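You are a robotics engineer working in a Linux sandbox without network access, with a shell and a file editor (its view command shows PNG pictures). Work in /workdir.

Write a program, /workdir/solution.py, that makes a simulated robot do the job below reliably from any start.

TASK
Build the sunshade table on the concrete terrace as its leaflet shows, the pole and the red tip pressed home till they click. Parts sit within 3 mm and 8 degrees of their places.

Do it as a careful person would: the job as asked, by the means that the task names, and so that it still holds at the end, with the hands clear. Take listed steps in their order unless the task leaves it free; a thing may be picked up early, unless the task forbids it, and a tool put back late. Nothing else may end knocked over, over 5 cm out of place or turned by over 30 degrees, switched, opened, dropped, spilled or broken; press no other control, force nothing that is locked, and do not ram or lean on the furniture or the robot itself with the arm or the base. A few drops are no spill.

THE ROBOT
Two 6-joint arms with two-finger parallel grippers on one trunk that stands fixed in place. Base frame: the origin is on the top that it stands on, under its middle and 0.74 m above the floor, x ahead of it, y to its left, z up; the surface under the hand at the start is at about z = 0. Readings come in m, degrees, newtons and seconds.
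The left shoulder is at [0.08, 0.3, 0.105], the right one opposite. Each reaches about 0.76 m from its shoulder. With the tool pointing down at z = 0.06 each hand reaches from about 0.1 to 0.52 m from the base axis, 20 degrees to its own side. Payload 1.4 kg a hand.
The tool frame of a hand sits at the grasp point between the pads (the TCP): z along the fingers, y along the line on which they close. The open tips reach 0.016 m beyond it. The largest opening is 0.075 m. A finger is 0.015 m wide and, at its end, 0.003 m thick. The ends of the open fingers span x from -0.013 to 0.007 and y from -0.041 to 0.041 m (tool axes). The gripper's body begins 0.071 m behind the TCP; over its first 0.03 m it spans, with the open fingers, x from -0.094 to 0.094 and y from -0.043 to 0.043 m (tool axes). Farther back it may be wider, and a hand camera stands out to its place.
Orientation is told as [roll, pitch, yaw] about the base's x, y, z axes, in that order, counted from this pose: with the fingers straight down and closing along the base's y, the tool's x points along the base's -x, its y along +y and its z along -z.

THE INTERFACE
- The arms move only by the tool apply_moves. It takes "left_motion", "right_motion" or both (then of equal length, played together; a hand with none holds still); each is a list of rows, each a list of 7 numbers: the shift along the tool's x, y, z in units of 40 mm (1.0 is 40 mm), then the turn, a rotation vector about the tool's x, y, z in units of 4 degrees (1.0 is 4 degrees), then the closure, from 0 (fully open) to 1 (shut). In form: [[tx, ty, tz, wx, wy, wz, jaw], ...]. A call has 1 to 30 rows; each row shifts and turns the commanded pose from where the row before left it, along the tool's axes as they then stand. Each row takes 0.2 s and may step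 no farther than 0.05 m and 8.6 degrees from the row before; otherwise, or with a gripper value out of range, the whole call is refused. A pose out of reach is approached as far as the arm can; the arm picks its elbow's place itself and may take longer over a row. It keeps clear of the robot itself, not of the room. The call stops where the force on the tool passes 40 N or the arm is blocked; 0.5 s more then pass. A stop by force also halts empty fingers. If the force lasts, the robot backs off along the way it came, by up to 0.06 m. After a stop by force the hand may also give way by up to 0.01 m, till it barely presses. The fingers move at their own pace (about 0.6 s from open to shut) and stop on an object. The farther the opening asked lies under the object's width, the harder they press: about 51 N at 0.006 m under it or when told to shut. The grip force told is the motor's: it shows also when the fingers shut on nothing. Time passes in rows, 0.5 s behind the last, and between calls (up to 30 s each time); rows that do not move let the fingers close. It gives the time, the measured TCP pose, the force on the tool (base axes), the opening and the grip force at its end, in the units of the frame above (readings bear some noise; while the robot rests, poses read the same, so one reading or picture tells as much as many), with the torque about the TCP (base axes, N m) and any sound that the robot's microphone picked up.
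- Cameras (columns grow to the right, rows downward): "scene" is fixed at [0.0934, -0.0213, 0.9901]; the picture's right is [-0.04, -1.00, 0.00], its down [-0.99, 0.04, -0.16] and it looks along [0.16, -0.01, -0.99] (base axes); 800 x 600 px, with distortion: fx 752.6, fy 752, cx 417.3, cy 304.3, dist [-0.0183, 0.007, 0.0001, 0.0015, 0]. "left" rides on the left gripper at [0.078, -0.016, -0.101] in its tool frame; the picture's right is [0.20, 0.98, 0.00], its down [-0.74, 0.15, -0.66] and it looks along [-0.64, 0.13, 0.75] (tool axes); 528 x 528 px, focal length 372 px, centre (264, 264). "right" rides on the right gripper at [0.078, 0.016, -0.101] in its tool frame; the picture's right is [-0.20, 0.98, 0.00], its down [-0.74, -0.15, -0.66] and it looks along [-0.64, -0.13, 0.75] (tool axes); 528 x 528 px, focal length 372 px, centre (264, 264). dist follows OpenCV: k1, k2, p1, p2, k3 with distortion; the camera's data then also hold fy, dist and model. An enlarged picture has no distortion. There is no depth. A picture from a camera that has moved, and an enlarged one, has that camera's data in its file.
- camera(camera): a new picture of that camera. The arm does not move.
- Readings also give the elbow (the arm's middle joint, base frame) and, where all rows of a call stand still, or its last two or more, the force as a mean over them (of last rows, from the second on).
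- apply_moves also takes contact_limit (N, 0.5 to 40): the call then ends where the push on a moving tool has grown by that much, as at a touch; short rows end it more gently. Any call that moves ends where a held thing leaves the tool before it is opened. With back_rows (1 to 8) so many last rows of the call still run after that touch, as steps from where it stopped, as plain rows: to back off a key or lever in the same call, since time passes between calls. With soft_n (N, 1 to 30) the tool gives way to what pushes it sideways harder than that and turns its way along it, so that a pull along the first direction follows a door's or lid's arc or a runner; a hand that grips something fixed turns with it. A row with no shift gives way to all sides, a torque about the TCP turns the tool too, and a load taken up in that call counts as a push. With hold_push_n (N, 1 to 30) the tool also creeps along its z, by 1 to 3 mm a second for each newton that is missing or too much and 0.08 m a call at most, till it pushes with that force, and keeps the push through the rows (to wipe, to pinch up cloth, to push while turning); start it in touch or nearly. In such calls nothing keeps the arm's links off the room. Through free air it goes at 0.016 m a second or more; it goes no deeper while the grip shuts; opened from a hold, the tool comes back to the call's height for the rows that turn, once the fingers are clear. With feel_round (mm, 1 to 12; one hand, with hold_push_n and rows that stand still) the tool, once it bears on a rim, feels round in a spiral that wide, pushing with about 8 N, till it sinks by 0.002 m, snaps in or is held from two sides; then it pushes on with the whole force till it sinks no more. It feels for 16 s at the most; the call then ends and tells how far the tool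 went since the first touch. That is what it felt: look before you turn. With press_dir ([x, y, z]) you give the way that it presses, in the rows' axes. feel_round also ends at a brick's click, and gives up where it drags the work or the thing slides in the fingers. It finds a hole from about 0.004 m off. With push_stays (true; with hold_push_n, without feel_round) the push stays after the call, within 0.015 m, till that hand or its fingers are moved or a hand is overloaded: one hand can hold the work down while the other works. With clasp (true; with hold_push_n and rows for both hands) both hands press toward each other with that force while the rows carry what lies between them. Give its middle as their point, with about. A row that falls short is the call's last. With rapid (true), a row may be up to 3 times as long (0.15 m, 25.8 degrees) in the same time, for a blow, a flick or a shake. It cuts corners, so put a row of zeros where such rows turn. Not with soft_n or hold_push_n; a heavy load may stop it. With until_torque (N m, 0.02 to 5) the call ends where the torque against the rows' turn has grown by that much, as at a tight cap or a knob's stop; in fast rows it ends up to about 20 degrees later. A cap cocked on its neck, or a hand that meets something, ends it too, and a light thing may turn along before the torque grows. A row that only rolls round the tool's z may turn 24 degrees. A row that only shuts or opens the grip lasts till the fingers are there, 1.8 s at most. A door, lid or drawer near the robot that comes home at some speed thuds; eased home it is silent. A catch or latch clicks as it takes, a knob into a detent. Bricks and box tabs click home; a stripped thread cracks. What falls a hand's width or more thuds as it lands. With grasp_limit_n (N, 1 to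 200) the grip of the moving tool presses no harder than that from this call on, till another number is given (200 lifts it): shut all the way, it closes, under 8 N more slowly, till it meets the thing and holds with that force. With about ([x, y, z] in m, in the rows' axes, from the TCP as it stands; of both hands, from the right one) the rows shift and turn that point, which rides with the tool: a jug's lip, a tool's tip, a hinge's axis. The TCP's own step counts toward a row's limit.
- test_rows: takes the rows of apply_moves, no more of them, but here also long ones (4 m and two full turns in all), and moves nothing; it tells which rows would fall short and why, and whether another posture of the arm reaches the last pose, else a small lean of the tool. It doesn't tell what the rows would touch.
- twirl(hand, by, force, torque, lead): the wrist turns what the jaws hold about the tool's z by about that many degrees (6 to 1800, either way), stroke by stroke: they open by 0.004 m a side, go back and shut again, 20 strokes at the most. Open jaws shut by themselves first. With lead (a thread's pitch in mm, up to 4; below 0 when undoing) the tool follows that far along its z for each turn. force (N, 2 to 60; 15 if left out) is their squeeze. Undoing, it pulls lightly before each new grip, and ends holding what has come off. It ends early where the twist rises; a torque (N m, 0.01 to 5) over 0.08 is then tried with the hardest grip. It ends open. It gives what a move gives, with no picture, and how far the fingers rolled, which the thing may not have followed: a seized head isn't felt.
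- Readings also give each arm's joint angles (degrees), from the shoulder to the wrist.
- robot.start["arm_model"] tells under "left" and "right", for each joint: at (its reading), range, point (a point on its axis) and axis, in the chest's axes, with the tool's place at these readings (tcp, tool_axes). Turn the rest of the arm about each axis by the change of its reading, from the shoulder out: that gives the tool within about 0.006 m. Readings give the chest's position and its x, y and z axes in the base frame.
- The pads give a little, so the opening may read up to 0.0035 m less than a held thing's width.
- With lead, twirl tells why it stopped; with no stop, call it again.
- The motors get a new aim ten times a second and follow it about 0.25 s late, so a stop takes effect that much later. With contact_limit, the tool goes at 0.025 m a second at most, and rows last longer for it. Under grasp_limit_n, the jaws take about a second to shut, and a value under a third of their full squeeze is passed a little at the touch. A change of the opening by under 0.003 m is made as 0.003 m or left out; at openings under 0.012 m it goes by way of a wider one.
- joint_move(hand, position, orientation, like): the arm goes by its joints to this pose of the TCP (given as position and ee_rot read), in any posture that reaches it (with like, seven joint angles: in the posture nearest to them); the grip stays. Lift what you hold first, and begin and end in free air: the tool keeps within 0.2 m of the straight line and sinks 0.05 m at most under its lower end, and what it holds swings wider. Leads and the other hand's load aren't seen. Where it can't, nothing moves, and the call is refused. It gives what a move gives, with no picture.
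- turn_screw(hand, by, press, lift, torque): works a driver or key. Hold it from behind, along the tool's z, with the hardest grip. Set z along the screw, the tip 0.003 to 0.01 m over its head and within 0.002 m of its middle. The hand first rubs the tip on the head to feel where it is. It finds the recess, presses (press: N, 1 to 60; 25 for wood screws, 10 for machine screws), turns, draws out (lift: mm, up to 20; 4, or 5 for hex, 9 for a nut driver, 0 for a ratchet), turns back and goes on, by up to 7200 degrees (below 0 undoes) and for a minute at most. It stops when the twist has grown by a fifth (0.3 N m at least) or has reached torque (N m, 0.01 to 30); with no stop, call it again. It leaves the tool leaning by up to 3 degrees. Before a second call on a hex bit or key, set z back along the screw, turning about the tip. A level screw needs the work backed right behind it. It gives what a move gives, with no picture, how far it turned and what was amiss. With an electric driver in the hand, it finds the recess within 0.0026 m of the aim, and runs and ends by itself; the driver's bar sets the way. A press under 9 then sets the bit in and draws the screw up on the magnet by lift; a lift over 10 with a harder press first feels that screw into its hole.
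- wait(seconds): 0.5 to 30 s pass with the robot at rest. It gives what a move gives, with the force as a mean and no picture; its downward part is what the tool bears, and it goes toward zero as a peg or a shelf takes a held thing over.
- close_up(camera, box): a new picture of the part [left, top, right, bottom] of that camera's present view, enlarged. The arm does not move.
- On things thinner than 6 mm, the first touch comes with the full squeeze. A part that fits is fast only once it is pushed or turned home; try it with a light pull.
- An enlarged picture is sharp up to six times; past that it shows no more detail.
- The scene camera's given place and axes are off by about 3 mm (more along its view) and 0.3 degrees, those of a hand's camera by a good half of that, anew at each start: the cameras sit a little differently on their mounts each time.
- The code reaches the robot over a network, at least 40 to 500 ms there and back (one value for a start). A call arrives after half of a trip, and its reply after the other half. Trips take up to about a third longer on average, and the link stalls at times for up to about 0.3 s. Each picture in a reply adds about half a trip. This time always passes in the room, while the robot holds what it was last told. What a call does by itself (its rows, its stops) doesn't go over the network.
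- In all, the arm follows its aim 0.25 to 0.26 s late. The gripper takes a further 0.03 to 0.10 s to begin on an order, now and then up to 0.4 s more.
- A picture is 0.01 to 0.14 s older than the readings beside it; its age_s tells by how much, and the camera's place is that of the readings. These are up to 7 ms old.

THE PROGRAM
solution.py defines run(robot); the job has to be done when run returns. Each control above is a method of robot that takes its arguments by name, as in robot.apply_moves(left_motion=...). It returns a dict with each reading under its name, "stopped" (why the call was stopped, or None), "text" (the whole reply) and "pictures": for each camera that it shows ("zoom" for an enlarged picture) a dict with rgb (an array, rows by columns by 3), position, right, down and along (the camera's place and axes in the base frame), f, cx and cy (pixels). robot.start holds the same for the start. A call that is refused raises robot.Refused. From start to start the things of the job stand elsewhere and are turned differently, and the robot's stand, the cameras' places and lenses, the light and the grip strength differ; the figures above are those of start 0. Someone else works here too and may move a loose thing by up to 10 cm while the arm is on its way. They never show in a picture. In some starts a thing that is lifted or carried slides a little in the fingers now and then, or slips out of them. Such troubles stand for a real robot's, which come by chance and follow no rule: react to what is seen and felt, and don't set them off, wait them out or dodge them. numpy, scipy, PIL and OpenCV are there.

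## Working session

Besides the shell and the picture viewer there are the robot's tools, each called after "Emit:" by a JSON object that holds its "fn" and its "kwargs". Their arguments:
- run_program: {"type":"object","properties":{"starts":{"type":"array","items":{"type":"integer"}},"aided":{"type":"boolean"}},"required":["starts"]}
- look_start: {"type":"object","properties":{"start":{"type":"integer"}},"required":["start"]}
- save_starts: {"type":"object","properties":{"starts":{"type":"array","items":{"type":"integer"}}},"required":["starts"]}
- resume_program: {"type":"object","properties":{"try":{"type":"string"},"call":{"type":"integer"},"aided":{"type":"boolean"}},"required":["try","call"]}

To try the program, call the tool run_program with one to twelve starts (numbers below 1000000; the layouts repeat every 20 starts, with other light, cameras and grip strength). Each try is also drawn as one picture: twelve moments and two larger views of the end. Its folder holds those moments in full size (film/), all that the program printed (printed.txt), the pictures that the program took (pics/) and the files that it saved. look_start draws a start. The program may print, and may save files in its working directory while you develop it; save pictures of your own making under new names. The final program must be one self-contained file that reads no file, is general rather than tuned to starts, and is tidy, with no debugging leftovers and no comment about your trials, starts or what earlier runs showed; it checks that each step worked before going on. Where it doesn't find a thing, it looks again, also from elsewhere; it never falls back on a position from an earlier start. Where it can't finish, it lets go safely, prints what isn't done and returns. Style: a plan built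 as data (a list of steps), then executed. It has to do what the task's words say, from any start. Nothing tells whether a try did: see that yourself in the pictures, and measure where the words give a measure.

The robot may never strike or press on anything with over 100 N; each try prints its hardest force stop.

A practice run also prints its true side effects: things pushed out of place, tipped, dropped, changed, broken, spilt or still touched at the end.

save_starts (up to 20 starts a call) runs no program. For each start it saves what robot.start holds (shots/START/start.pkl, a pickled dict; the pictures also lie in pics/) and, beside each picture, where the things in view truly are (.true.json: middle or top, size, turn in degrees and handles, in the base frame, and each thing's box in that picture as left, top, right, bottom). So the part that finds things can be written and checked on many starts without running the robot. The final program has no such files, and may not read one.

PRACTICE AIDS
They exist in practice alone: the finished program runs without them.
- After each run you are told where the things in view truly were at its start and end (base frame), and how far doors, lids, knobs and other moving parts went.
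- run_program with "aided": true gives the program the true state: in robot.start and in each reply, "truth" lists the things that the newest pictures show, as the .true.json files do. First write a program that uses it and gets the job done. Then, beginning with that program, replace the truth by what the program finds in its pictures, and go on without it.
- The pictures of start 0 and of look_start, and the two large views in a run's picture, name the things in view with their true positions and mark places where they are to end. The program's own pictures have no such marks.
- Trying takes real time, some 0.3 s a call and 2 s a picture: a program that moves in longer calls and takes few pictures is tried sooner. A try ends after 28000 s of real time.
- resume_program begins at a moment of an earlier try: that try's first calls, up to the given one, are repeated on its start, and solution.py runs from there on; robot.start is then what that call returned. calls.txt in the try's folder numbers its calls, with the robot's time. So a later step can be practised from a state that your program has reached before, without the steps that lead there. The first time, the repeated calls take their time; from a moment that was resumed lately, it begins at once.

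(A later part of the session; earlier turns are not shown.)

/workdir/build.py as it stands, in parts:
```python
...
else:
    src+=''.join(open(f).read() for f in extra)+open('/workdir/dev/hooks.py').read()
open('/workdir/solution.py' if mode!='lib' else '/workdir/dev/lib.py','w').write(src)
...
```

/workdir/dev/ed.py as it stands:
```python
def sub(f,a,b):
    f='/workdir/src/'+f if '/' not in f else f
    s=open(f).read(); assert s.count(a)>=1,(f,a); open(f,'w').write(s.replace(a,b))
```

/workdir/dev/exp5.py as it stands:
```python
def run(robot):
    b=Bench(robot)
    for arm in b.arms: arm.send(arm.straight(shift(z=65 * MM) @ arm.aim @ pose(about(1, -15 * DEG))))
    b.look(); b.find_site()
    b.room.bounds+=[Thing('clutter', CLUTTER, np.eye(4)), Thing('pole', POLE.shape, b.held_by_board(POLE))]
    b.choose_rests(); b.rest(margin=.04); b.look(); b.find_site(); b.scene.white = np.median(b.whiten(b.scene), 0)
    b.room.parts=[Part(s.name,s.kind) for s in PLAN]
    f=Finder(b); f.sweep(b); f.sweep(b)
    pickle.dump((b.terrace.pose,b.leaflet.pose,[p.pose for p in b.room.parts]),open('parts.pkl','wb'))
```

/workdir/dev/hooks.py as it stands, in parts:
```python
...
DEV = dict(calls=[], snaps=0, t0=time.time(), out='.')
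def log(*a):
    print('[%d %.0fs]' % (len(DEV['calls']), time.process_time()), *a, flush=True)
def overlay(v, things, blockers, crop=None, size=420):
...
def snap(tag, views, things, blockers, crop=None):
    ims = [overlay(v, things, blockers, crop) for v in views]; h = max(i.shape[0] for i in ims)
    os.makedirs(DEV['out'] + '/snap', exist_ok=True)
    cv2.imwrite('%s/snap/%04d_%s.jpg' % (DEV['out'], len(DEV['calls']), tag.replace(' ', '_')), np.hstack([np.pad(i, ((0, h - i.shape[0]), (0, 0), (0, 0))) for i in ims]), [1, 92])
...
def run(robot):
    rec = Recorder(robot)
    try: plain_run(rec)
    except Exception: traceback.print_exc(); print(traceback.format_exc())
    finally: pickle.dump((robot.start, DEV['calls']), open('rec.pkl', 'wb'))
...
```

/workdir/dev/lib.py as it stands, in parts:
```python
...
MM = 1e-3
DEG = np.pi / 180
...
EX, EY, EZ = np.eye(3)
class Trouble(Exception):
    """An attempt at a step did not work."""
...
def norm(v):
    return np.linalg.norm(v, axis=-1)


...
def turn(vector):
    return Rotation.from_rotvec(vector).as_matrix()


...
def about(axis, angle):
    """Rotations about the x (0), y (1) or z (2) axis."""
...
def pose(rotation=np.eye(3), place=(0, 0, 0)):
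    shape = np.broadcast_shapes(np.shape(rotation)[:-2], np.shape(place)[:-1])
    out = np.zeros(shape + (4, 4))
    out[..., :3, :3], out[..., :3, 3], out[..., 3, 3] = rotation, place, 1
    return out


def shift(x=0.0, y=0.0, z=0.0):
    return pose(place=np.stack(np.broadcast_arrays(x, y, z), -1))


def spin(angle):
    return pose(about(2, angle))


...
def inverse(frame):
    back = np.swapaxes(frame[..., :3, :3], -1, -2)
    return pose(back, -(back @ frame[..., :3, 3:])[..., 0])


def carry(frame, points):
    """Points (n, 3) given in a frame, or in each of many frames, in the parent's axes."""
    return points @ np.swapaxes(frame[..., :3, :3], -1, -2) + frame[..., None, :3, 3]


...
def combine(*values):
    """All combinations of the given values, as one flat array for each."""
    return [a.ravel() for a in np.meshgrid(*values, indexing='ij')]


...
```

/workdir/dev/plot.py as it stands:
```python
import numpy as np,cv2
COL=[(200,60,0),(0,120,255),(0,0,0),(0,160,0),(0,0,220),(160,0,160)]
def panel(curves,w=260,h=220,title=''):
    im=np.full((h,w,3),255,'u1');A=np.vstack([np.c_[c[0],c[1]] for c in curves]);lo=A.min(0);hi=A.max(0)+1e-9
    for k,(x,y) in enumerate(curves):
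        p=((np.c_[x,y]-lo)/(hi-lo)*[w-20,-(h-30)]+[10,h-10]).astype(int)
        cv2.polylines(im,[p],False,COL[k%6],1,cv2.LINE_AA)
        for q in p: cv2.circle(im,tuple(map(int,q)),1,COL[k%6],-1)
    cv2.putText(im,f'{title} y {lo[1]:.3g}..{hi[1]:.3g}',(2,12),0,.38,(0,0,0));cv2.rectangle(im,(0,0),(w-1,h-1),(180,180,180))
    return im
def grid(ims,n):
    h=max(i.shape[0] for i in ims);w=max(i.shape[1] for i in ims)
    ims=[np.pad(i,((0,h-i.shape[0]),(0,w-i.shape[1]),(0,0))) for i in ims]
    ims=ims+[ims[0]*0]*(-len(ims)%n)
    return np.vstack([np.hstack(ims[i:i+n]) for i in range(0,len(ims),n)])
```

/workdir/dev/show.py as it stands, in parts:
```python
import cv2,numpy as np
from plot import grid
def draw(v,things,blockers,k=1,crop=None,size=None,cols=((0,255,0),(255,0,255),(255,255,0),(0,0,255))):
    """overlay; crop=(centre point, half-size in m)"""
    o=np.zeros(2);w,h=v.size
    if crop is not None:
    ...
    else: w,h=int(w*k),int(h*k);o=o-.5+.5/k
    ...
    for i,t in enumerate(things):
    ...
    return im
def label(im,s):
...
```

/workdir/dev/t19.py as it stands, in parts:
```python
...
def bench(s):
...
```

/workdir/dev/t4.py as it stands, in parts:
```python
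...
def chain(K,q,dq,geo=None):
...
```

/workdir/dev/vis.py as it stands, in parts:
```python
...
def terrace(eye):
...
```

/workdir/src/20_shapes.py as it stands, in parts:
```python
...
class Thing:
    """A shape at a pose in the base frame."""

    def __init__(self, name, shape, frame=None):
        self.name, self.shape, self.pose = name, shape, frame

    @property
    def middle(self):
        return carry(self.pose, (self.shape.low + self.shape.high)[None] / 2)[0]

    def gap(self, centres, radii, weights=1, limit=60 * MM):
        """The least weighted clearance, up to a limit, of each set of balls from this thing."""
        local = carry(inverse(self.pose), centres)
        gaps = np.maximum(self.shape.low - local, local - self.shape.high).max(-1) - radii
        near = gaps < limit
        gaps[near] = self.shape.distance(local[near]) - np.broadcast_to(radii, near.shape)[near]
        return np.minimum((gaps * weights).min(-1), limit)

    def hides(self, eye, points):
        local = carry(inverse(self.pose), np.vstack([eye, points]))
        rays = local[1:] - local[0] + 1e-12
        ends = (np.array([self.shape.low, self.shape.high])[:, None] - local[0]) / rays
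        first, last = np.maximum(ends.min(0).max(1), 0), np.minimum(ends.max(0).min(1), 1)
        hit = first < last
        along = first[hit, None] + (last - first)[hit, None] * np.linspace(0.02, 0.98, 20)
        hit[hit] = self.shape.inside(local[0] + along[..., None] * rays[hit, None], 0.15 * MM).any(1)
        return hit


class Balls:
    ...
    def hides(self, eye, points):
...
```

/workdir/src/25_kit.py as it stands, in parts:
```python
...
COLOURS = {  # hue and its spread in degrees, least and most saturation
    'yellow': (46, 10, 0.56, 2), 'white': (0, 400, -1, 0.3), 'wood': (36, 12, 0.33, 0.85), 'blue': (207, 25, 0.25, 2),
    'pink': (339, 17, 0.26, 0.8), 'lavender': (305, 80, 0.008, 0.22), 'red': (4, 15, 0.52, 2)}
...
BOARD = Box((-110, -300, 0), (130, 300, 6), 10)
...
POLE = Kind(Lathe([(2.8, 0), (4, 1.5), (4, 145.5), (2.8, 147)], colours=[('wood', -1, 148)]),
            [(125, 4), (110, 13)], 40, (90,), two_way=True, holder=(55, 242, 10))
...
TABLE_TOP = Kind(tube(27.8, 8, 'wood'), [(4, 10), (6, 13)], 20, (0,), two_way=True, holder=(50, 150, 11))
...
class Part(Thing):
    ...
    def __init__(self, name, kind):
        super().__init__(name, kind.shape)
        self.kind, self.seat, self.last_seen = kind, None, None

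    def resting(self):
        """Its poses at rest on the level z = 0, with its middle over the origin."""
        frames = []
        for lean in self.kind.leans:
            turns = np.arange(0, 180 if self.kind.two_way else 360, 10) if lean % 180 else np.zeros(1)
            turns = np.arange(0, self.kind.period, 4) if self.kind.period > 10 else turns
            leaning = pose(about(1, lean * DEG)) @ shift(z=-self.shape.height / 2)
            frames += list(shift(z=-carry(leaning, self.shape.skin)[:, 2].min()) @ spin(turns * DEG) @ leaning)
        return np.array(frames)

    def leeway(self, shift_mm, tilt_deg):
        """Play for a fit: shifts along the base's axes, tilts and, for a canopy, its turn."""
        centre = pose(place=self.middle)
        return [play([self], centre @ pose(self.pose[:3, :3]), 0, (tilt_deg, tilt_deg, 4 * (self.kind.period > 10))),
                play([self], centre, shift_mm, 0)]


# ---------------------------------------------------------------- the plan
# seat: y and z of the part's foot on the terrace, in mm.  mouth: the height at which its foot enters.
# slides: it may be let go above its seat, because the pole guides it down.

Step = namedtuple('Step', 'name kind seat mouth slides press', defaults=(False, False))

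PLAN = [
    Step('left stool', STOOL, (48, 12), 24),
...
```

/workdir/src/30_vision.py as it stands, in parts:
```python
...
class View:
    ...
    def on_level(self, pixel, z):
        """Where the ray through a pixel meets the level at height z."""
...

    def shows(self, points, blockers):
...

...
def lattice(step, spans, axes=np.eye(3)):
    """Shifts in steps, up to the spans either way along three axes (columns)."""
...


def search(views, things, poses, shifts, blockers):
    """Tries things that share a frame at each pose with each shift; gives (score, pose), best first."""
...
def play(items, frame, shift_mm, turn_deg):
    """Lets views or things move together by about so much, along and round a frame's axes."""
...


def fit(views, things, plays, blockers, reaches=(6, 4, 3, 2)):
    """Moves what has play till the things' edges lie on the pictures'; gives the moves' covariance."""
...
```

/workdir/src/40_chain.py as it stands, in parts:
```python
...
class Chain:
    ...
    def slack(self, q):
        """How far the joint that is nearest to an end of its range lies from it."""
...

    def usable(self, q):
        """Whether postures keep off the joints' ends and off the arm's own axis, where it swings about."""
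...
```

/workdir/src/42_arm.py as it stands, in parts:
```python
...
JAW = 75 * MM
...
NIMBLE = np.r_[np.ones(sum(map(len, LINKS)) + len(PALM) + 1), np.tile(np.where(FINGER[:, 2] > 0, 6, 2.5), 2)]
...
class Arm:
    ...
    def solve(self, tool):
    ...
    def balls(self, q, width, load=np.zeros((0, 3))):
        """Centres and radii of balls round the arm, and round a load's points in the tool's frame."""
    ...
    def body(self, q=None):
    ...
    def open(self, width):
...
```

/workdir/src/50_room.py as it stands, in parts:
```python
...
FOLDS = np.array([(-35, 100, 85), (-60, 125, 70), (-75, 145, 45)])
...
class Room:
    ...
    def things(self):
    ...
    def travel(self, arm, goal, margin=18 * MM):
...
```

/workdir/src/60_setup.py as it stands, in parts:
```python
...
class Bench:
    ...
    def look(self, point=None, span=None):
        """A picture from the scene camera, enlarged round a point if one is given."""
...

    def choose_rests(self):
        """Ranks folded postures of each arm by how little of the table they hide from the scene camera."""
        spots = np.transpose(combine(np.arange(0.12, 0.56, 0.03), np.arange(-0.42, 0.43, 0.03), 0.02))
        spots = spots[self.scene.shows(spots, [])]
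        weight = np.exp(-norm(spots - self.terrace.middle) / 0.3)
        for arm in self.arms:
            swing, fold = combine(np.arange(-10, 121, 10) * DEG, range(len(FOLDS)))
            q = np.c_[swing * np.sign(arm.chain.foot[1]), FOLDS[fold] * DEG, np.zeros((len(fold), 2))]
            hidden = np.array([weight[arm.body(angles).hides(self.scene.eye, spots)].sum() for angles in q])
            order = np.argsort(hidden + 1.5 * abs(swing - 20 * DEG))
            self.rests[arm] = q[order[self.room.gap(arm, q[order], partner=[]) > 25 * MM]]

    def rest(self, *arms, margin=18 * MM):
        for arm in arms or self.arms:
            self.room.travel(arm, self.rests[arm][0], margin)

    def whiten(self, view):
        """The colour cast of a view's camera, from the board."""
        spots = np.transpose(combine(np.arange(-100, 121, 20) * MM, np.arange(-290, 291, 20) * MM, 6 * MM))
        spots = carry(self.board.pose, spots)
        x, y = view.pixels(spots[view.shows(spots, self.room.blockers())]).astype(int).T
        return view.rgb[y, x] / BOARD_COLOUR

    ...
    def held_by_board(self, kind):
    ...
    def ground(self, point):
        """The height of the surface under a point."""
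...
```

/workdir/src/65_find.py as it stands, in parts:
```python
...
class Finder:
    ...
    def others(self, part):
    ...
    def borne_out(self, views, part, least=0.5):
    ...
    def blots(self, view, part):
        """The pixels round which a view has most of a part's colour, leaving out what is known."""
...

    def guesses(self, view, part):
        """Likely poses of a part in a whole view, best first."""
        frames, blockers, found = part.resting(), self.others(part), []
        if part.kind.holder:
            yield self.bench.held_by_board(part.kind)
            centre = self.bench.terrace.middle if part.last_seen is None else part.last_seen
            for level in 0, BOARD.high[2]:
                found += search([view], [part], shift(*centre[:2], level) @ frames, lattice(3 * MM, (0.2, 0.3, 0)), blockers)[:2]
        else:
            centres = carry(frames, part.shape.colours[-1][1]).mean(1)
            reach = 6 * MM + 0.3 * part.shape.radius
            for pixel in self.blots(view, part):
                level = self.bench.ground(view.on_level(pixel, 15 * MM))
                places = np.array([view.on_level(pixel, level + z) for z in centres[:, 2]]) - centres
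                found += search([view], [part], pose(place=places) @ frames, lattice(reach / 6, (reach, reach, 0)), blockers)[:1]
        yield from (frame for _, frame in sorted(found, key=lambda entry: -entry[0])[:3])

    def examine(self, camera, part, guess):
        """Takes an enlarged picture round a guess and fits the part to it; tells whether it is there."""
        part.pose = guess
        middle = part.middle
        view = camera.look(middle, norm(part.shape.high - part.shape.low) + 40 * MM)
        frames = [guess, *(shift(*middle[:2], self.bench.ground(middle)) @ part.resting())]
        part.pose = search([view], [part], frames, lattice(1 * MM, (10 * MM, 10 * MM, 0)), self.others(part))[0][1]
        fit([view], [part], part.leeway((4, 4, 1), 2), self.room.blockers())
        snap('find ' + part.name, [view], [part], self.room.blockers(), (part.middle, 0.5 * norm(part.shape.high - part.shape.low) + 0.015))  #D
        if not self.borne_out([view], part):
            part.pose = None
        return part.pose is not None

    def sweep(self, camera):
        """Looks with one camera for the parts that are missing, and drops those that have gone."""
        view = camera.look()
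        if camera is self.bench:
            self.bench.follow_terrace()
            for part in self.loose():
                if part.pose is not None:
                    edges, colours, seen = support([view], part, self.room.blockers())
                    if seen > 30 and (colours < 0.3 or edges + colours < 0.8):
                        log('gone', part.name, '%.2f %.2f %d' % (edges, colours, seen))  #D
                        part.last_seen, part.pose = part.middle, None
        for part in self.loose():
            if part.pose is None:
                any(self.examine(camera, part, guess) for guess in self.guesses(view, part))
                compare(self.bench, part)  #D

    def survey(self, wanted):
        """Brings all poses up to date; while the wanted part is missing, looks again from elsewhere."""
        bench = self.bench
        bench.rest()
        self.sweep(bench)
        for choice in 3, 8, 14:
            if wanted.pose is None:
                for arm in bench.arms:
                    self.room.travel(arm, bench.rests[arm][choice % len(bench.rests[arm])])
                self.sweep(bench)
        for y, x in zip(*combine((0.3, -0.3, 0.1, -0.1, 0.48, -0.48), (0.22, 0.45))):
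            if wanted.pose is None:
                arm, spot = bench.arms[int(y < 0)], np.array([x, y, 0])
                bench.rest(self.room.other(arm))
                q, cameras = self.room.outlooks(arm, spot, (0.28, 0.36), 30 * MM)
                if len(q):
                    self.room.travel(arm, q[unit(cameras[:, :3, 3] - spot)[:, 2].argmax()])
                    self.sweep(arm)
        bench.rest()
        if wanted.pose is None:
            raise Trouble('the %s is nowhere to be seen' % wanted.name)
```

Emit:
{"fn": "run_program", "kwargs": {"starts": [0,10,12,25], "aided": true}}

```text
start 0: the program ran to its end; ended at 35 s after 18 calls; force stops 0; side effects: none; picture: runs/015_start0/film.png
truly, at the start (base frame, m): toy stool middle [0.247, -0.026, 0.025], turned -84.0 degrees; toy stool middle [0.327, -0.31, 0.013], turned -153.0 degrees; short paper sleeve middle [0.241, 0.05, 0.021], turned 106.0 degrees; round table top middle [0.38, 0.17, 0.015], turned -90.0 degrees; long paper sleeve middle [0.256, 0.115, 0.031], turned 121.0 degrees; large canopy middle [0.38, -0.147, 0.027], turned -90.0 degrees; small canopy middle [0.241, -0.289, 0.018], turned 42.0 degrees; bamboo pole middle [0.385, 0.262, 0.084], turned 90.0 degrees; sunshade tip middle [0.241, 0.262, 0.013], turned 106.0 degrees; tower staircase middle [0.275, -0.5, 0.035], turned -90.0 degrees; water chute middle [0.438, -0.567, 0.048], turned -90.0 degrees; wooden parts holder middle [0.41, -0.575, 0.044], turned -90.0 degrees; beaded lane line middle [0.375, -0.575, 0.023], turned -90.0 degrees; sunshade work board middle [0.34, 0.02, 0.012], turned -90.0 degrees; concrete terrace middle [0.33, 0.02, 0.015], turned -90.0 degrees; sunshade table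 leaflet middle [0.586, 0.017, 0.133], turned -92.0 degrees
truly, at the end (base frame, m): toy stool middle [0.247, -0.026, 0.025], turned -84.0 degrees; toy stool middle [0.327, -0.31, 0.013], turned -153.0 degrees; short paper sleeve middle [0.241, 0.05, 0.021], turned 106.0 degrees; round table top middle [0.38, 0.17, 0.015], turned -90.0 degrees; long paper sleeve middle [0.256, 0.115, 0.031], turned 121.0 degrees; large canopy middle [0.38, -0.147, 0.027], turned -90.0 degrees; small canopy middle [0.241, -0.289, 0.018], turned 42.0 degrees; bamboo pole middle [0.385, 0.262, 0.084], turned 90.0 degrees; sunshade tip middle [0.241, 0.262, 0.013], turned 106.0 degrees; tower staircase middle [0.275, -0.5, 0.035], turned -90.0 degrees; slide tower middle [0.275, -0.58, 0.041], turned -90.0 degrees; beaded lane line middle [0.375, -0.575, 0.023], turned -90.0 degrees; striped lifebuoy middle [0.225, -0.645, 0.007], turned -90.0 degrees; wooden parts holder middle [0.41, -0.575, 0.044], turned -90.0 degrees; water chute middle [0.438, -0.567, 0.048], turned -90.0 degrees; concrete terrace middle [0.33, 0.02, 0.015], turned -90.0 degrees
[7 12s] terrace [-0.1  0.   0. ] 0.0 deg 0.88 490
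[8 12s]   support large canopy 0.69 0.93 217
[8 12s]   at large canopy [  49.7 -164.9   27.5] tilt 0.6 err [-0.6  2.1  0.5] true tilt 0
[9 13s]   support small canopy 0.55 0.93 121
[9 13s]   at small canopy [ -88.6 -309.6   14.2] tilt 2.8 err [-0.2 -0.4 -3.8] true tilt 7
[10 13s]   support round table top 0.99 0.98 100
[10 13s]   at round table top [ 50.  150.1  15.8] tilt 1.0 err [ 0.2 -0.   0.8] true tilt 0
[11 14s]   support left stool 0.91 0.63 91
[11 14s]   at left stool [-83.1 -45.9  24.6] tilt 0.2 err [-0.2  0.2 -0.4] true tilt 0
[12 16s]   support right stool 0.78 0.20 131
[12 16s]   MISSING right stool
[13 16s]   support short blue sleeve 1.00 0.81 69
[13 16s]   at short blue sleeve [-89.2  30.1  20.9] tilt 0.5 err [-0.1  0.3 -0.1] true tilt 0
[14 17s]   support long pink sleeve 1.00 0.81 69
[14 17s]   at long pink sleeve [-74.   95.2  30.9] tilt 0.2 err [ 0.2  0.4 -0.1] true tilt 0
[15 18s]   support red tip 0.79 0.76 88
[15 18s]   at red tip [-89.4 242.8  12.9] tilt 89.2 err [-0.   1.  -0.1] true tilt 90
[16 19s]   support bamboo pole 0.98 0.77 201
[16 19s]   at bamboo pole [ 58.9 246.1  83.1] tilt 3.8 err [ 4.3  4.  -0.9] true tilt 0
[17 20s] terrace [-0. -0.  0.] 0.0 deg 0.88 490
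[18 21s]   support right stool 0.82 0.20 130
[18 21s]   MISSING right stool

start 10: the program ran to its end; ended at 36 s after 17 calls; force stops 0; side effects: none; picture: runs/015_start10/film.png
truly, at the start (base frame, m): toy stool middle [0.247, -0.13, 0.025], turned -108.0 degrees; toy stool middle [0.595, -0.262, 0.025], turned 160.0 degrees; short paper sleeve middle [0.248, 0.211, 0.015], turned 132.0 degrees; round table top middle [0.29, 0.035, 0.015], turned -45.0 degrees; long paper sleeve middle [0.144, 0.01, 0.031], turned -9.0 degrees; large canopy middle [0.514, -0.189, 0.027], turned -45.0 degrees; small canopy middle [0.511, -0.385, 0.018], turned -12.0 degrees; bamboo pole middle [0.228, 0.104, 0.084], turned 135.0 degrees; sunshade tip middle [0.313, -0.183, 0.013], turned 53.0 degrees; concrete terrace middle [0.361, -0.106, 0.015], turned -45.0 degrees; sunshade work board middle [0.368, -0.099, 0.012], turned -45.0 degrees; sunshade table leaflet middle [0.552, 0.069, 0.133], turned -43.0 degrees; tower staircase middle [0.689, -0.513, 0.035], turned -45.0 degrees
truly, at the end (base frame, m): toy stool middle [0.247, -0.13, 0.025], turned -108.0 degrees; toy stool middle [0.595, -0.262, 0.025], turned 160.0 degrees; short paper sleeve middle [0.248, 0.211, 0.015], turned 132.0 degrees; round table top middle [0.29, 0.035, 0.015], turned -45.0 degrees; long paper sleeve middle [0.144, 0.01, 0.031], turned -9.0 degrees; large canopy middle [0.514, -0.189, 0.027], turned -45.0 degrees; small canopy middle [0.511, -0.385, 0.018], turned -12.0 degrees; bamboo pole middle [0.228, 0.104, 0.084], turned 135.0 degrees; sunshade tip middle [0.313, -0.183, 0.013], turned 53.0 degrees
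[7 11s] terrace [-0. -0. -0.] 0.0 deg 0.90 490
[8 12s]   support large canopy 0.70 0.93 217
[8 12s]   at large canopy [  49.8 -164.7   27.9] tilt 0.3 
[9 12s]   support small canopy 0.50 0.97 143
[9 12s]   at small canopy [ -90.8 -299.8   19.9] tilt 2.5 
[10 12s]   support round table top 1.00 0.99 77
[10 12s]   at round table top [ 51.5 150.2  10.6] tilt 2.0 
[11 14s]   support left stool 0.88 0.58 93
[11 14s]   at left stool [-97.1  63.3  24.5] tilt 0.3 
[12 15s]   support right stool 0.89 0.49 127
[12 15s]   at right stool [  56.1 -276.    24.2] tilt 0.8 
[13 17s]   support short blue sleeve 0.99 0.70 105
[13 17s]   at short blue sleeve [145.  304.   14.9] tilt 0.2 
[14 18s]   support long pink sleeve 1.00 0.81 69
[14 18s]   at long pink sleeve [-70.9 235.3  30.9] tilt 0.1 
[15 19s]   support red tip 0.81 0.64 83
[15 19s]   at red tip [-88.5 -20.4  12.9] tilt 89.5 
[16 20s]   support bamboo pole 0.94 0.98 187
[16 20s]   at bamboo pole [ 57.  243.   83.2] tilt 1.5 
[17 20s] terrace [ 0. -0.  0.] -0.0 deg 0.90 490

start 12: the program ran to its end; ended at 35 s after 17 calls; force stops 0; side effects: none; picture: runs/015_start12/film.png
truly, at the start (base frame, m): toy stool middle [0.287, -0.267, 0.025], turned -113.0 degrees; toy stool middle [0.23, 0.061, 0.025], turned 121.0 degrees; short paper sleeve middle [0.421, 0.24, 0.007], turned 179.0 degrees; round table top middle [0.38, 0.07, 0.015], turned -90.0 degrees; long paper sleeve middle [0.335, 0.215, 0.031], turned -47.0 degrees; large canopy middle [0.417, -0.287, 0.027], turned 171.0 degrees; small canopy middle [0.286, -0.375, 0.02], turned -23.0 degrees; bamboo pole middle [0.385, 0.162, 0.084], turned 90.0 degrees; sunshade tip middle [0.25, 0.141, 0.013], turned 146.0 degrees; concrete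 terrace middle [0.33, -0.08, 0.015], turned -90.0 degrees; sunshade work board middle [0.34, -0.08, 0.012], turned -90.0 degrees; sunshade table leaflet middle [0.606, -0.062, 0.133], turned -91.0 degrees; tower staircase middle [0.275, -0.6, 0.035], turned -90.0 degrees; water chute middle [0.438, -0.667, 0.048], turned -90.0 degrees; wooden parts holder middle [0.41, -0.675, 0.044], turned -90.0 degrees; beaded lane line middle [0.375, -0.675, 0.023], turned -90.0 degrees
truly, at the end (base frame, m): toy stool middle [0.287, -0.267, 0.025], turned -113.0 degrees; toy stool middle [0.23, 0.061, 0.025], turned 121.0 degrees; short paper sleeve middle [0.421, 0.24, 0.007], turned 179.0 degrees; round table top middle [0.38, 0.07, 0.015], turned -90.0 degrees; long paper sleeve middle [0.335, 0.215, 0.031], turned -47.0 degrees; large canopy middle [0.417, -0.287, 0.027], turned 171.0 degrees; small canopy middle [0.286, -0.375, 0.02], turned -23.0 degrees; bamboo pole middle [0.385, 0.162, 0.084], turned 90.0 degrees; sunshade tip middle [0.25, 0.141, 0.013], turned 146.0 degrees; tower staircase middle [0.275, -0.6, 0.035], turned -90.0 degrees; slide tower middle [0.275, -0.68, 0.041], turned -90.0 degrees; beaded lane line middle [0.375, -0.675, 0.023], turned -90.0 degrees; wooden parts holder middle [0.41, -0.675, 0.044], turned -90.0 degrees; striped lifebuoy middle [0.225, -0.745, 0.007], turned -90.0 degrees; water chute middle [0.438, -0.667, 0.048], turned -90.0 degrees; concrete terrace middle [0.33, -0.08, 0.015], turned -90.0 degrees
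[7 11s] terrace [-0. -0.  0.] -0.0 deg 0.92 490
[8 12s]   support large canopy 0.69 0.92 217
[8 12s]   at large canopy [  88.8 -206.7   28.3] tilt 0.5 err [1.2 0.  1.3] true tilt 0
[9 12s]   support small canopy 0.59 0.93 144
[9 12s]   at small canopy [ -45.2 -294.6   20. ] tilt 1.8 err [-2.1  0.5 -0. ] true tilt 0
[10 12s]   support round table top 1.00 0.96 90
[10 12s]   at round table top [ 50.  150.2  15.6] tilt 1.3 err [0.4 0.1 0.6] true tilt 0
[11 14s]   support left stool 0.77 0.58 90
[11 14s]   at left stool [-100.1  141.1   24.7] tilt 0.4 err [ 0.3  0.4 -0.3] true tilt 0
[12 15s]   support right stool 0.88 0.50 118
[12 15s]   at right stool [ -43.1 -186.9   24.7] tilt 0.9 err [-0.7  0.3 -0.3] true tilt 0
[13 16s]   support short blue sleeve 0.86 0.79 95
[13 16s]   at short blue sleeve [ 91.2 320.    7.9] tilt 89.3 err [ 1.1 -0.3  0.9] true tilt 90
[14 18s]   support long pink sleeve 1.00 0.75 136
[14 18s]   at long pink sleeve [  5.  295.3  30.9] tilt 0.3 err [ 0.9  0.3 -0.1] true tilt 0
[15 19s]   support red tip 0.82 0.70 84
[15 19s]   at red tip [-79.9 221.3  13. ] tilt 88.9 err [ 0.8  0.5 -0. ] true tilt 90
[16 19s]   support bamboo pole 0.96 0.98 165
[16 19s]   at bamboo pole [ 57.6 243.7  83.1] tilt 2.6 err [ 3.3  1.5 -0.9] true tilt 0
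[17 20s] terrace [0. 0. 0.] -0.0 deg 0.91 490

start 25: the program ran to its end; ended at 44 s after 25 calls; force stops 0; side effects: none; picture: runs/015_start25/film.png
truly, at the start (base frame, m): toy stool middle [0.185, -0.221, 0.013], turned 77.0 degrees; toy stool middle [0.222, -0.31, 0.013], turned 0.0 degrees; short paper sleeve middle [0.231, 0.118, 0.021], turned -158.0 degrees; round table top middle [0.38, 0.17, 0.015], turned -90.0 degrees; long paper sleeve middle [0.212, 0.073, 0.025], turned 123.0 degrees; large canopy middle [0.38, -0.147, 0.027], turned -90.0 degrees; small canopy middle [0.295, -0.236, 0.02], turned -90.0 degrees; bamboo pole middle [0.385, 0.262, 0.084], turned 90.0 degrees; sunshade tip middle [0.237, -0.041, 0.013], turned -140.0 degrees; tower staircase middle [0.275, -0.5, 0.035], turned -90.0 degrees; water chute middle [0.438, -0.567, 0.048], turned -90.0 degrees; wooden parts holder middle [0.41, -0.575, 0.044], turned -90.0 degrees; sunshade work board middle [0.34, 0.02, 0.012], turned -90.0 degrees; beaded lane line middle [0.375, -0.575, 0.023], turned -90.0 degrees; concrete terrace middle [0.33, 0.02, 0.015], turned -90.0 degrees; sunshade table leaflet middle [0.591, 0.049, 0.133], turned -85.0 degrees
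truly, at the end (base frame, m): toy stool middle [0.185, -0.221, 0.013], turned 77.0 degrees; toy stool middle [0.222, -0.31, 0.013], turned 0.0 degrees; short paper sleeve middle [0.231, 0.118, 0.021], turned -158.0 degrees; round table top middle [0.38, 0.17, 0.015], turned -90.0 degrees; long paper sleeve middle [0.212, 0.073, 0.025], turned 123.0 degrees; large canopy middle [0.38, -0.147, 0.027], turned -90.0 degrees; small canopy middle [0.295, -0.236, 0.02], turned -90.0 degrees; bamboo pole middle [0.385, 0.262, 0.084], turned 90.0 degrees; sunshade tip middle [0.237, -0.041, 0.013], turned -140.0 degrees; tower staircase middle [0.275, -0.5, 0.035], turned -90.0 degrees; slide tower middle [0.275, -0.58, 0.041], turned -90.0 degrees; beaded lane line middle [0.375, -0.575, 0.023], turned -90.0 degrees; wooden parts holder middle [0.41, -0.575, 0.044], turned -90.0 degrees; water chute middle [0.438, -0.567, 0.048], turned -90.0 degrees; striped lifebuoy middle [0.225, -0.645, 0.007], turned -90.0 degrees; concrete terrace middle [0.33, 0.02, 0.015], turned -90.0 degrees
[7 12s] terrace [ 0. -0.  0.] -0.0 deg 0.89 490
[8 12s]   support large canopy 0.74 0.95 218
[8 12s]   at large canopy [  49.8 -164.6   27.2] tilt 0.5 err [-1.3  2.   0.2] true tilt 0
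[9 13s]   support small canopy 0.56 0.92 140
[9 13s]   at small canopy [ -34.9 -254.7   20.4] tilt 0.5 err [-1.7  1.6  0.4] true tilt 0
[10 13s]   support round table top 0.99 0.99 77
[10 13s]   at round table top [ 49.8 150.1  15.2] tilt 0.4 err [ 0.8 -0.3  0.2] true tilt 0
[11 14s]   support left stool 0.85 0.40 140
[11 14s]   at left stool [-144.9 -240.4   13.5] tilt 84.1 err [-1.6  1.6  0.5] true tilt 86
[12 16s]   support right stool 0.90 0.16 160
[12 16s]   MISSING right stool
[13 17s]   support short blue sleeve 1.00 0.82 110
[13 17s]   at short blue sleeve [-99.   98.1  20.9] tilt 0.3 err [ 0.7  0.8 -0.1] true tilt 0
[14 17s]   support long pink sleeve 1.00 0.85 135
[14 17s]   at long pink sleeve [-118.3   52.9   24.9] tilt 0.1 err [ 0.1  0.8 -0.1] true tilt 0
[15 19s]   support red tip 0.81 0.82 82
[15 19s]   at red tip [-93.  -61.1  13.1] tilt 92.4 err [-0.5  0.6  0.1] true tilt 90
[16 20s]   support bamboo pole 0.37 0.16 7
[17 23s]   support bamboo pole 0.14 0.02 150
[18 24s]   support bamboo pole 0.02 1.00 126
[19 24s]   support bamboo pole 0.43 1.00 211
[19 24s]   MISSING bamboo pole
[20 25s] terrace [-0.  0.  0.] -0.0 deg 0.89 490
[21 26s]   support right stool 0.90 0.15 160
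[21 26s]   MISSING right stool
[22 27s]   support bamboo pole 0.33 0.00 6
[23 30s]   support bamboo pole 0.17 1.00 28
[24 31s]   support bamboo pole 0.44 0.99 210
[25 31s]   support bamboo pole 0.00 1.00 139
[25 31s]   MISSING bamboo pole
```

```bash
cd /workdir && cat > dev/sheet.py <<'E'
"""sheet.py cols size glob... -> view/a.png"""
import sys,glob,cv2,os;sys.path.insert(0,'/workdir/dev')
from show import *
n,size=int(sys.argv[1]),int(sys.argv[2]);ims=[]
for g in sys.argv[3:]:
    for f in sorted(glob.glob(g)):
        im=cv2.imread(f);h=im.shape[0]
        parts=[im[:,i:i+h] for i in range(0,im.shape[1],h)] if im.shape[1]%h==0 else [im]
        ims+=[label(cv2.resize(p,(size*p.shape[1]//h,size),interpolation=cv2.INTER_AREA),os.path.basename(f)[:-4]) for p in parts]
cv2.imwrite('/workdir/view/a.png',grid(ims,n))
E
python3 dev/sheet.py 5 280 'runs/015_start0/snap/0012*' 'runs/015_start0/snap/0009*' 'runs/015_start0/snap/0016*' 'runs/015_start25/snap/001[1269]*' 'runs/015_start10/snap/0010*' 'runs/015_start10/snap/0013*' 'runs/015_start10/snap/0009*'; cp view/a.png view/b.png; ls runs/015_start25/pics | head -20
```

```text
000_left.json
000_left.png
000_right.json
000_right.png
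000_scene.json
000_scene.png
003_scene.json
003_scene.png
007_scene.json
007_scene.png
008_scene.json
008_scene.png
009_zoom.json
009_zoom.png
010_zoom.json
010_zoom.png
011_zoom.json
011_zoom.png
012_zoom.json
012_zoom.png
```

View /workdir/view/b.png

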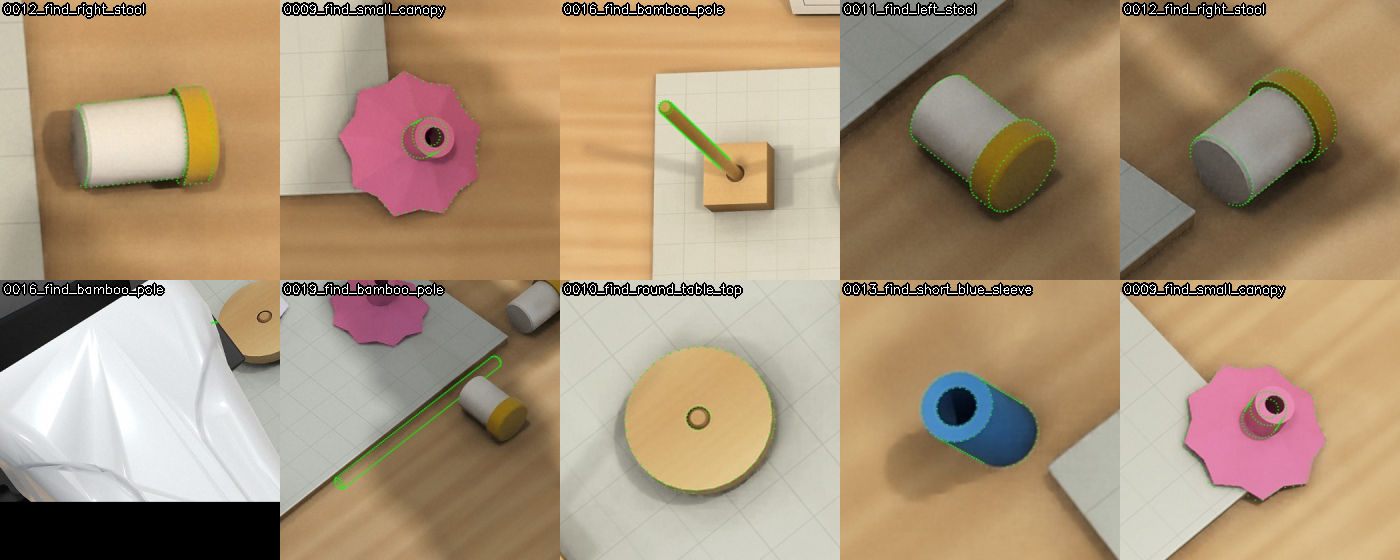

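```bash
cd /workdir && python3 - <<'E'
import sys;sys.path.insert(0,'dev')
from ed import sub
sub('25_kit.py',"(0, 400, -1, 0.3)","(0, 400, -0.02, 0.3)")
s=open('src/25_kit.py').read()
a=s.index("    def leeway(");b=s.index("# ---------------------------------------------------------------- the plan")
s=s[:a]+'''    def leeway(self, shift_mm, tilt_deg):
        """Play for a fit: shifts along the base's axes, tilts and, for a canopy, its turn."""
        pivot = self.pose if self.pose[2, 2] > 0.7 else pose(self.pose[:3, :3], self.middle)
        return [play([self], pivot, 0, (tilt_deg, tilt_deg, 4 * (self.kind.period > 10))),
                play([self], pose(place=self.middle), shift_mm, 0)]

    def rockings(self):
        """Its pose, and that pose tilted a little every way."""
        tilt, way = combine(np.array([3.5, 7]) * DEG, np.arange(0, 360, 45) * DEG)
        pivot = self.pose if self.pose[2, 2] > 0.7 else pose(self.pose[:3, :3], self.middle)
        return [self.pose, *(pivot @ spin(way) @ pose(about(1, tilt)) @ spin(-way) @ inverse(pivot) @ self.pose)]


'''+s[b:]
s=s.replace('''        pivot = self.pose if self.pose[2, 2] > 0.7 else pose(self.pose[:3, :3], self.middle)
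        return [play([self], pivot,''','''        return [play([self], self.pivot,''').replace('''        pivot = self.pose if self.pose[2, 2] > 0.7 else pose(self.pose[:3, :3], self.middle)
        return [self.pose, *(pivot @ spin(way) @ pose(about(1, tilt)) @ spin(-way) @ inverse(pivot) @ self.pose)]''','''        rocked = self.pivot @ spin(way) @ pose(about(1, tilt)) @ spin(-way)
        return [self.pose, *(rocked @ inverse(self.pivot) @ self.pose)]''')
s=s.replace('''    def resting(self):''','''    @property
    def pivot(self):
        """The frame that it rocks about: at its foot if it stands, else at its middle."""
        return self.pose if self.pose[2, 2] > 0.7 else pose(self.pose[:3, :3], self.middle)

    @property
    def size(self):
        return norm(self.shape.high - self.shape.low)

    def resting(self):''')
open('src/25_kit.py','w').write(s)

s=open('src/60_setup.py').read()
a=s.index("    def choose_rests(");b=s.index("    def whiten(")
s=s[:a]+'''    def choose_rests(self):
        """Three folded postures for each arm: each hides little of the table, least of all what those before hide."""
        spots = np.transpose(combine(np.arange(0.12, 0.6, 0.03), np.arange(-0.42, 0.43, 0.03), 0.02))
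        spots = np.vstack([spots, *(carry(self.held_by_board(k), k.shape.skin[::25]) for k in (POLE, TABLE_TOP))])
        spots = spots[self.scene.shows(spots, [])]
        for arm in self.arms:
            swing, fold = combine(np.arange(-10, 121, 10) * DEG, range(len(FOLDS)))
            q = np.c_[swing * np.sign(arm.chain.foot[1]), FOLDS[fold] * DEG, np.zeros((len(fold), 2))]
            q = q[self.room.gap(arm, q, partner=[]) > 25 * MM]
            hidden = np.array([arm.body(angles).hides(self.scene.eye, spots) for angles in q])
            weight, self.rests[arm] = np.exp(-norm(spots - self.terrace.middle) / 0.3), []
            for _ in range(3):
                best = np.argmin(hidden @ weight + 1.5 * abs(abs(q[:, 0]) - 20 * DEG))
                self.rests[arm].append(q[best])
                weight = weight * np.where(hidden[best], 8, 0.8)

    def rest(self, *arms, choice=0, margin=18 * MM):
        for arm in arms or self.arms:
            self.room.travel(arm, self.rests[arm][choice], margin)

'''+s[b:]
open('src/60_setup.py','w').write(s)

s=open('src/65_find.py').read()
a=s.index("    def guesses(");b=s.index("    def sweep(")
s=s[:a]+'''    def guesses(self, view, part):
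        """The likeliest poses of a part that lies about in a whole view."""
        frames, blockers, found = part.resting(), self.others(part), []
        if part.kind.holder:
            wide = lattice(3 * MM, (0.24, 0.42, 0))
            for level in 0, BOARD.high[2]:
                found += search([view], [part], shift(0.33, 0, level) @ frames, wide, blockers)[:2]
        else:
            centres = carry(frames, part.shape.colours[-1][1]).mean(1)
            reach = 6 * MM + 0.3 * part.shape.radius
            for pixel in self.blots(view, part):
                level = self.bench.ground(view.on_level(pixel, 15 * MM))
                places = np.array([view.on_level(pixel, level + z) for z in centres[:, 2]]) - centres
                near = lattice(reach / 6, (reach, reach, 0))
                found += search([view], [part], pose(place=places) @ frames, near, blockers)[:1]
        return [frame for _, frame in sorted(found, key=lambda entry: -entry[0])[:3]]

    def refine(self, view, part, frames, reach):
        """Fits a part that lies about to a close view, starting from the best of some poses."""
        blockers = self.others(part)
        part.pose = search([view], [part], frames, lattice(1 * MM, (reach, reach, 0)), blockers)[0][1]
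        if part.kind.period > 10:
            part.pose = search([view], [part], part.rockings(), lattice(0.6 * MM, (3 * MM,) * 3), blockers)[0][1]
        fit([view], [part], part.leeway((3, 3, 1), 2), self.room.blockers())

    def examine(self, camera, part, guess, on_holder=False):
        """Takes an enlarged picture round a guess and fits the part to it; tells whether it is there."""
        part.pose = guess
        middle = part.middle
        view = camera.look(middle, part.size + 40 * MM)
        if on_holder:
            self.refine(view, part, [guess], 2 * MM)
        else:
            self.refine(view, part, shift(*middle[:2], self.bench.ground(middle)) @ part.resting(), 10 * MM)
        snap('find ' + part.name, [view], [part], self.room.blockers(), (part.middle, 0.5 * part.size + 0.015))  #D
        if not self.borne_out([view], part, 0.7 if part.kind.holder else 0.5):
            part.pose = None
        return part.pose is not None

    def seek(self, camera, view, part):
        if part.kind.holder and not part.off_holder:
            home = self.bench.held_by_board(part.kind)
            if view.shows(carry(home, part.shape.skin), self.others(part)).mean() < 0.4:
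                return
            part.off_holder = not self.examine(camera, part, home, on_holder=True)
        if part.pose is None and not any(self.examine(camera, part, guess) for guess in self.guesses(view, part)):
            part.off_holder = False

'''+s[b:]
s=s.replace("                any(self.examine(camera, part, guess) for guess in self.guesses(view, part))\n","                self.seek(camera, view, part)\n")
s=s.replace("part.last_seen, part.pose = part.middle, None","part.pose = None")
s=s.replace('''        if part.kind.holder and not part.off_holder:
''','''        """Looks for a part on its holder, if it has one, and then all over a whole view."""
        if part.kind.holder:
''').replace('''            part.off_holder = not self.examine(camera, part, home, on_holder=True)
        if part.pose is None and not any(self.examine(camera, part, guess) for guess in self.guesses(view, part)):
            part.off_holder = False
''','''            if self.examine(camera, part, home, on_holder=True):
                return
        for guess in self.guesses(view, part):
            if self.examine(camera, part, guess):
                return
''')
s=s.replace('''        bench.rest()
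        self.sweep(bench)
        for choice in 3, 8, 14:
            if wanted.pose is None:
                for arm in bench.arms:
                    self.room.travel(arm, bench.rests[arm][choice % len(bench.rests[arm])])
                self.sweep(bench)
''','''        for choice in range(3):
            bench.rest(choice=choice)
            self.sweep(bench)
            if all(part.pose is not None for part in self.room.parts):
                return
''').replace("        bench.rest()\n        if wanted.pose is None:","        bench.rest()\n        if wanted.pose is None:")
open('src/65_find.py','w').write(s)
sub('25_kit.py',"self.kind, self.seat, self.last_seen = kind, None, None","self.kind, self.seat = kind, None")
sub('/workdir/dev/hooks.py','''    print('[%d %.0fs]' % (len(DEV['calls']), time.process_time()), *a, flush=True)''','''    with open(DEV['out'] + '/log.txt', 'a') as f: print('[%d %.0fs]' % (len(DEV['calls']), time.process_time()), *a, file=f)
    if DEV['out'] != '.': print('[%d]' % len(DEV['calls']), *a)''')
sub('/workdir/dev/hooks.py',"    except Exception: traceback.print_exc(); print(traceback.format_exc())","    except Exception: print(traceback.format_exc()[-900:]); log(traceback.format_exc())")
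E
cat > src/70_grasp.py <<'E'


# ---------------------------------------------------------------- choosing grasps
# A grasp is the tool's pose in the part's frame.  A round part looks the same after a turn about its axis,
# so a grasp stands for all its turns, and the turn is chosen anew for picking up and for putting down.

TILTS = np.arange(-180, 180, 7.5) * DEG
DROPS = np.array([60, 45, 32, 22, 14, 7, 0]) * MM
HOVER = 12 * MM
Grasps = namedtuple('Grasps', 'poses cost')
Pick = namedtuple('Pick', 'arm tool cost')


def grasps_of(kind):
    hold, tilt, turns = combine(range(len(kind.holds)), TILTS, np.arange(0, kind.period, 10) * DEG)
    height, depth = np.array(kind.holds)[hold].T * MM
    return Grasps(shift(z=height) @ spin(turns) @ pose(about(1, np.pi - tilt)) @ shift(z=-depth), 0.8 * hold)


def grip_width(part, tool):
    """The part's width where the fingers meet it, for tool poses in its frame."""
    return part.shape.width((tool @ np.array([0, 0, 9 * MM, 1]))[..., 2].clip(2 * MM, part.shape.height - 2 * MM))


def opening_for(width):
    return np.minimum(width + 20 * MM, JAW - 1 * MM)


class Planner:
    """Finds the hand and the grasp that bring a part from where it is to where it should be."""

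    def __init__(self, bench):
        self.bench, self.room = bench, bench.room

    def strain(self, arm, part, frame, grasps, rises, spread):
        """The cost of each grasp at each of its turns and rises, with the part at a pose; infinite where it can't.

        spread is how much wider than the part the fingers have to open there.
        """
        turned = spin(np.arange(0, 360, part.kind.period) * DEG) @ grasps[:, None]
        tools = frame @ turned
        cost = np.full((len(rises), *tools.shape[:2]), np.inf)
        live = (abs(tools[..., 2, 1]) < 0.2) & (tools[..., 2, 2] < 0.35)
        widths = np.broadcast_to(np.round(grip_width(part, grasps), 3)[:, None], live.shape)
        close = [t for t in self.room.things() if t.name in ('table', 'board', 'terrace') or getattr(t, 'seat', None) is not None]
        ghost, nothing = Thing(part.name, part.shape, frame), np.zeros((0, 3))
        for level, rise in enumerate(rises):
            q = arm.solve(shift(z=rise) @ tools)
            live &= arm.chain.usable(q)
            for width in np.unique(widths[live]):
                these = live & (widths == width)
                gap = self.room.gap(arm, q[these], min(width + spread, JAW), nothing, [part], close)
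                if level == len(rises) - 1:
                    gap = np.minimum(gap, ghost.gap(*arm.balls(q[these], width + 5 * MM), NIMBLE) + 1 * MM)
                live[these] = gap > 5 * MM
                cost[level][these] = (10 * MM / gap.clip(1 * MM)) ** 2
            awkward = (q[..., 4] / (45 * DEG)) ** 2 + (8 * DEG / arm.chain.slack(q).clip(DEG)) ** 2
            cost[level] = np.where(live, cost[level] + awkward, np.inf)
        return cost, tools

    def on_table(self, arm, part, frame, grasps):
        """For each grasp: the cost and the tool's pose at its best turn, with the part at rest at a pose."""
        cost, tools = self.strain(arm, part, frame, grasps, [60 * MM, 25 * MM, 0], 20 * MM)
        cost = cost.max(0) + (np.arccos(np.clip(-tools[..., 2, 2], -1, 1)) / (40 * DEG)) ** 2
        return cost.min(1), tools[range(len(tools)), cost.argmin(1)]

    def on_seat(self, arm, part, step, grasps):
        """For each grasp: the cost, and the tool's pose where it lets the part go at or over its seat."""
        seat = self.bench.terrace.pose @ seat_of(step)
        clear = (step.mouth - step.seat[1]) * MM + HOVER
        drops = DROPS[DROPS < clear - 2 * HOVER] if step.slides else np.zeros(1)
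        rises = np.r_[clear + 30 * MM, np.arange(clear, drops[0] + 5 * MM, -25 * MM), drops]
        cost, tools = self.strain(arm, part, seat, grasps, rises, 12 * MM)
        cost = np.maximum.accumulate(cost)[-len(drops):] + drops[:, None, None] / (12 * MM)
        if step.press:
            cost += 3 * ~fit_to_press(tools)
        cost = cost.swapaxes(0, 1).reshape(len(grasps), -1)
        drop, turns = np.unravel_index(cost.argmin(1), (len(drops), tools.shape[1]))
        return cost.min(1), shift(z=drops[drop]) @ tools[range(len(tools)), turns]

    def pick(self, part, frame, afterwards):
        """The best way to pick a part up at a pose, given each arm's cost of what follows with each grasp."""
        grasps, best = grasps_of(part.kind), Pick(None, None, np.inf)
        for end in ends_of(part, frame):
            for arm, later in afterwards.items():
                keep = np.isfinite(later)
                if keep.any():
                    cost, tools = self.on_table(arm, part, end, grasps.poses[keep])
                    cost += later[keep] + grasps.cost[keep]
                    if cost.min() < best.cost:
                        best = Pick(arm, tools[cost.argmin()], cost.min())
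        return best

    def free_places(self, part, near):
        """Poses on the table or the board at which the part may be left, nearest to a point first."""
        spots = np.transpose(combine(np.arange(0.2, 0.5, 0.02), np.arange(-0.36, 0.37, 0.02), 0.0))
        room = 0.5 * part.size + 8 * MM
        rim = room * about(2, np.arange(8) * np.pi / 4)[:, :, 0]
        levels = np.array([[self.bench.ground(spot + to) for to in rim] for spot in spots])
        spots[:, 2] = levels[:, 0]
        gaps = np.min([thing.gap(spots[:, None] + 5 * MM * EZ, room) for thing in self.room.things()
                       if thing is not part and thing.name not in ('table', 'board')], 0)
        order = np.argsort(norm(spots - near) - 3 * gaps.clip(0, 40 * MM))
        chosen = []
        for i in order[((np.ptp(levels, axis=1) == 0) & (gaps > 10 * MM))[order]]:
            if all(norm(spots[i] - spot) > 0.09 for spot in chosen):
                chosen.append(spots[i])
        return pose(place=np.array(chosen).reshape(-1, 3))

    def plan(self, part, step):
        """A pick that leads to the seat, and None; or a pick and a pose to lay the part down at on the way."""
        grasps = grasps_of(part.kind).poses
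        seated = {arm: self.on_seat(arm, part, step, grasps)[0] for arm in self.room.arms}
        best, stop = self.pick(part, part.pose, seated), None
        log('plan', part.name, best.arm and best.arm.hand, '%.1f' % best.cost)  #D
        least, frames = best.cost - 4, part.resting()
        frames = frames[frames[:, 2, 2] > -0.5][::1 if len(part.kind.leans) == 1 else 3]
        for place in self.free_places(part, part.middle)[:4]:
            for frame in place @ frames if least > 8 else ():
                onward = self.pick(part, frame, seated).cost
                if onward < least - 1:
                    laid = {arm: self.on_table(arm, part, frame, grasps)[0] for arm in self.room.arms}
                    first = self.pick(part, part.pose, laid)
                    if first.cost + onward < least:
                        best, stop, least = first, frame, first.cost + onward
                        log('  via', frame[:3, 3] / MM, frame[:3, 2], first.arm.hand, '%.1f + %.1f' % (first.cost, onward))  #D
        if best.arm is None:
            raise Trouble('no grasp reaches the %s' % part.name)
        return best, stop


def seat_of(step):
    return shift(0, *np.array(step.seat) * MM) @ spin(-90 * DEG)


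def ends_of(part, frame):
    """A part's pose and, if both its ends are alike, the same with its ends swapped."""
    swapped = frame @ shift(z=part.shape.height) @ pose(about(1, np.pi))
    return [end for end in (frame, swapped) if end[2, 2] > -0.5] if part.kind.two_way else [frame]


def fit_to_press(tools):
    """Whether a push straight down goes well through the wrist at these tool poses."""
    return (abs(tools[..., 2, 0] + np.sin(10 * DEG)) < 0.16) & (tools[..., 2, 2] < 0)
E
python3 build.py dev dev/exp5.py
```

```text
dev 1474 lines
```

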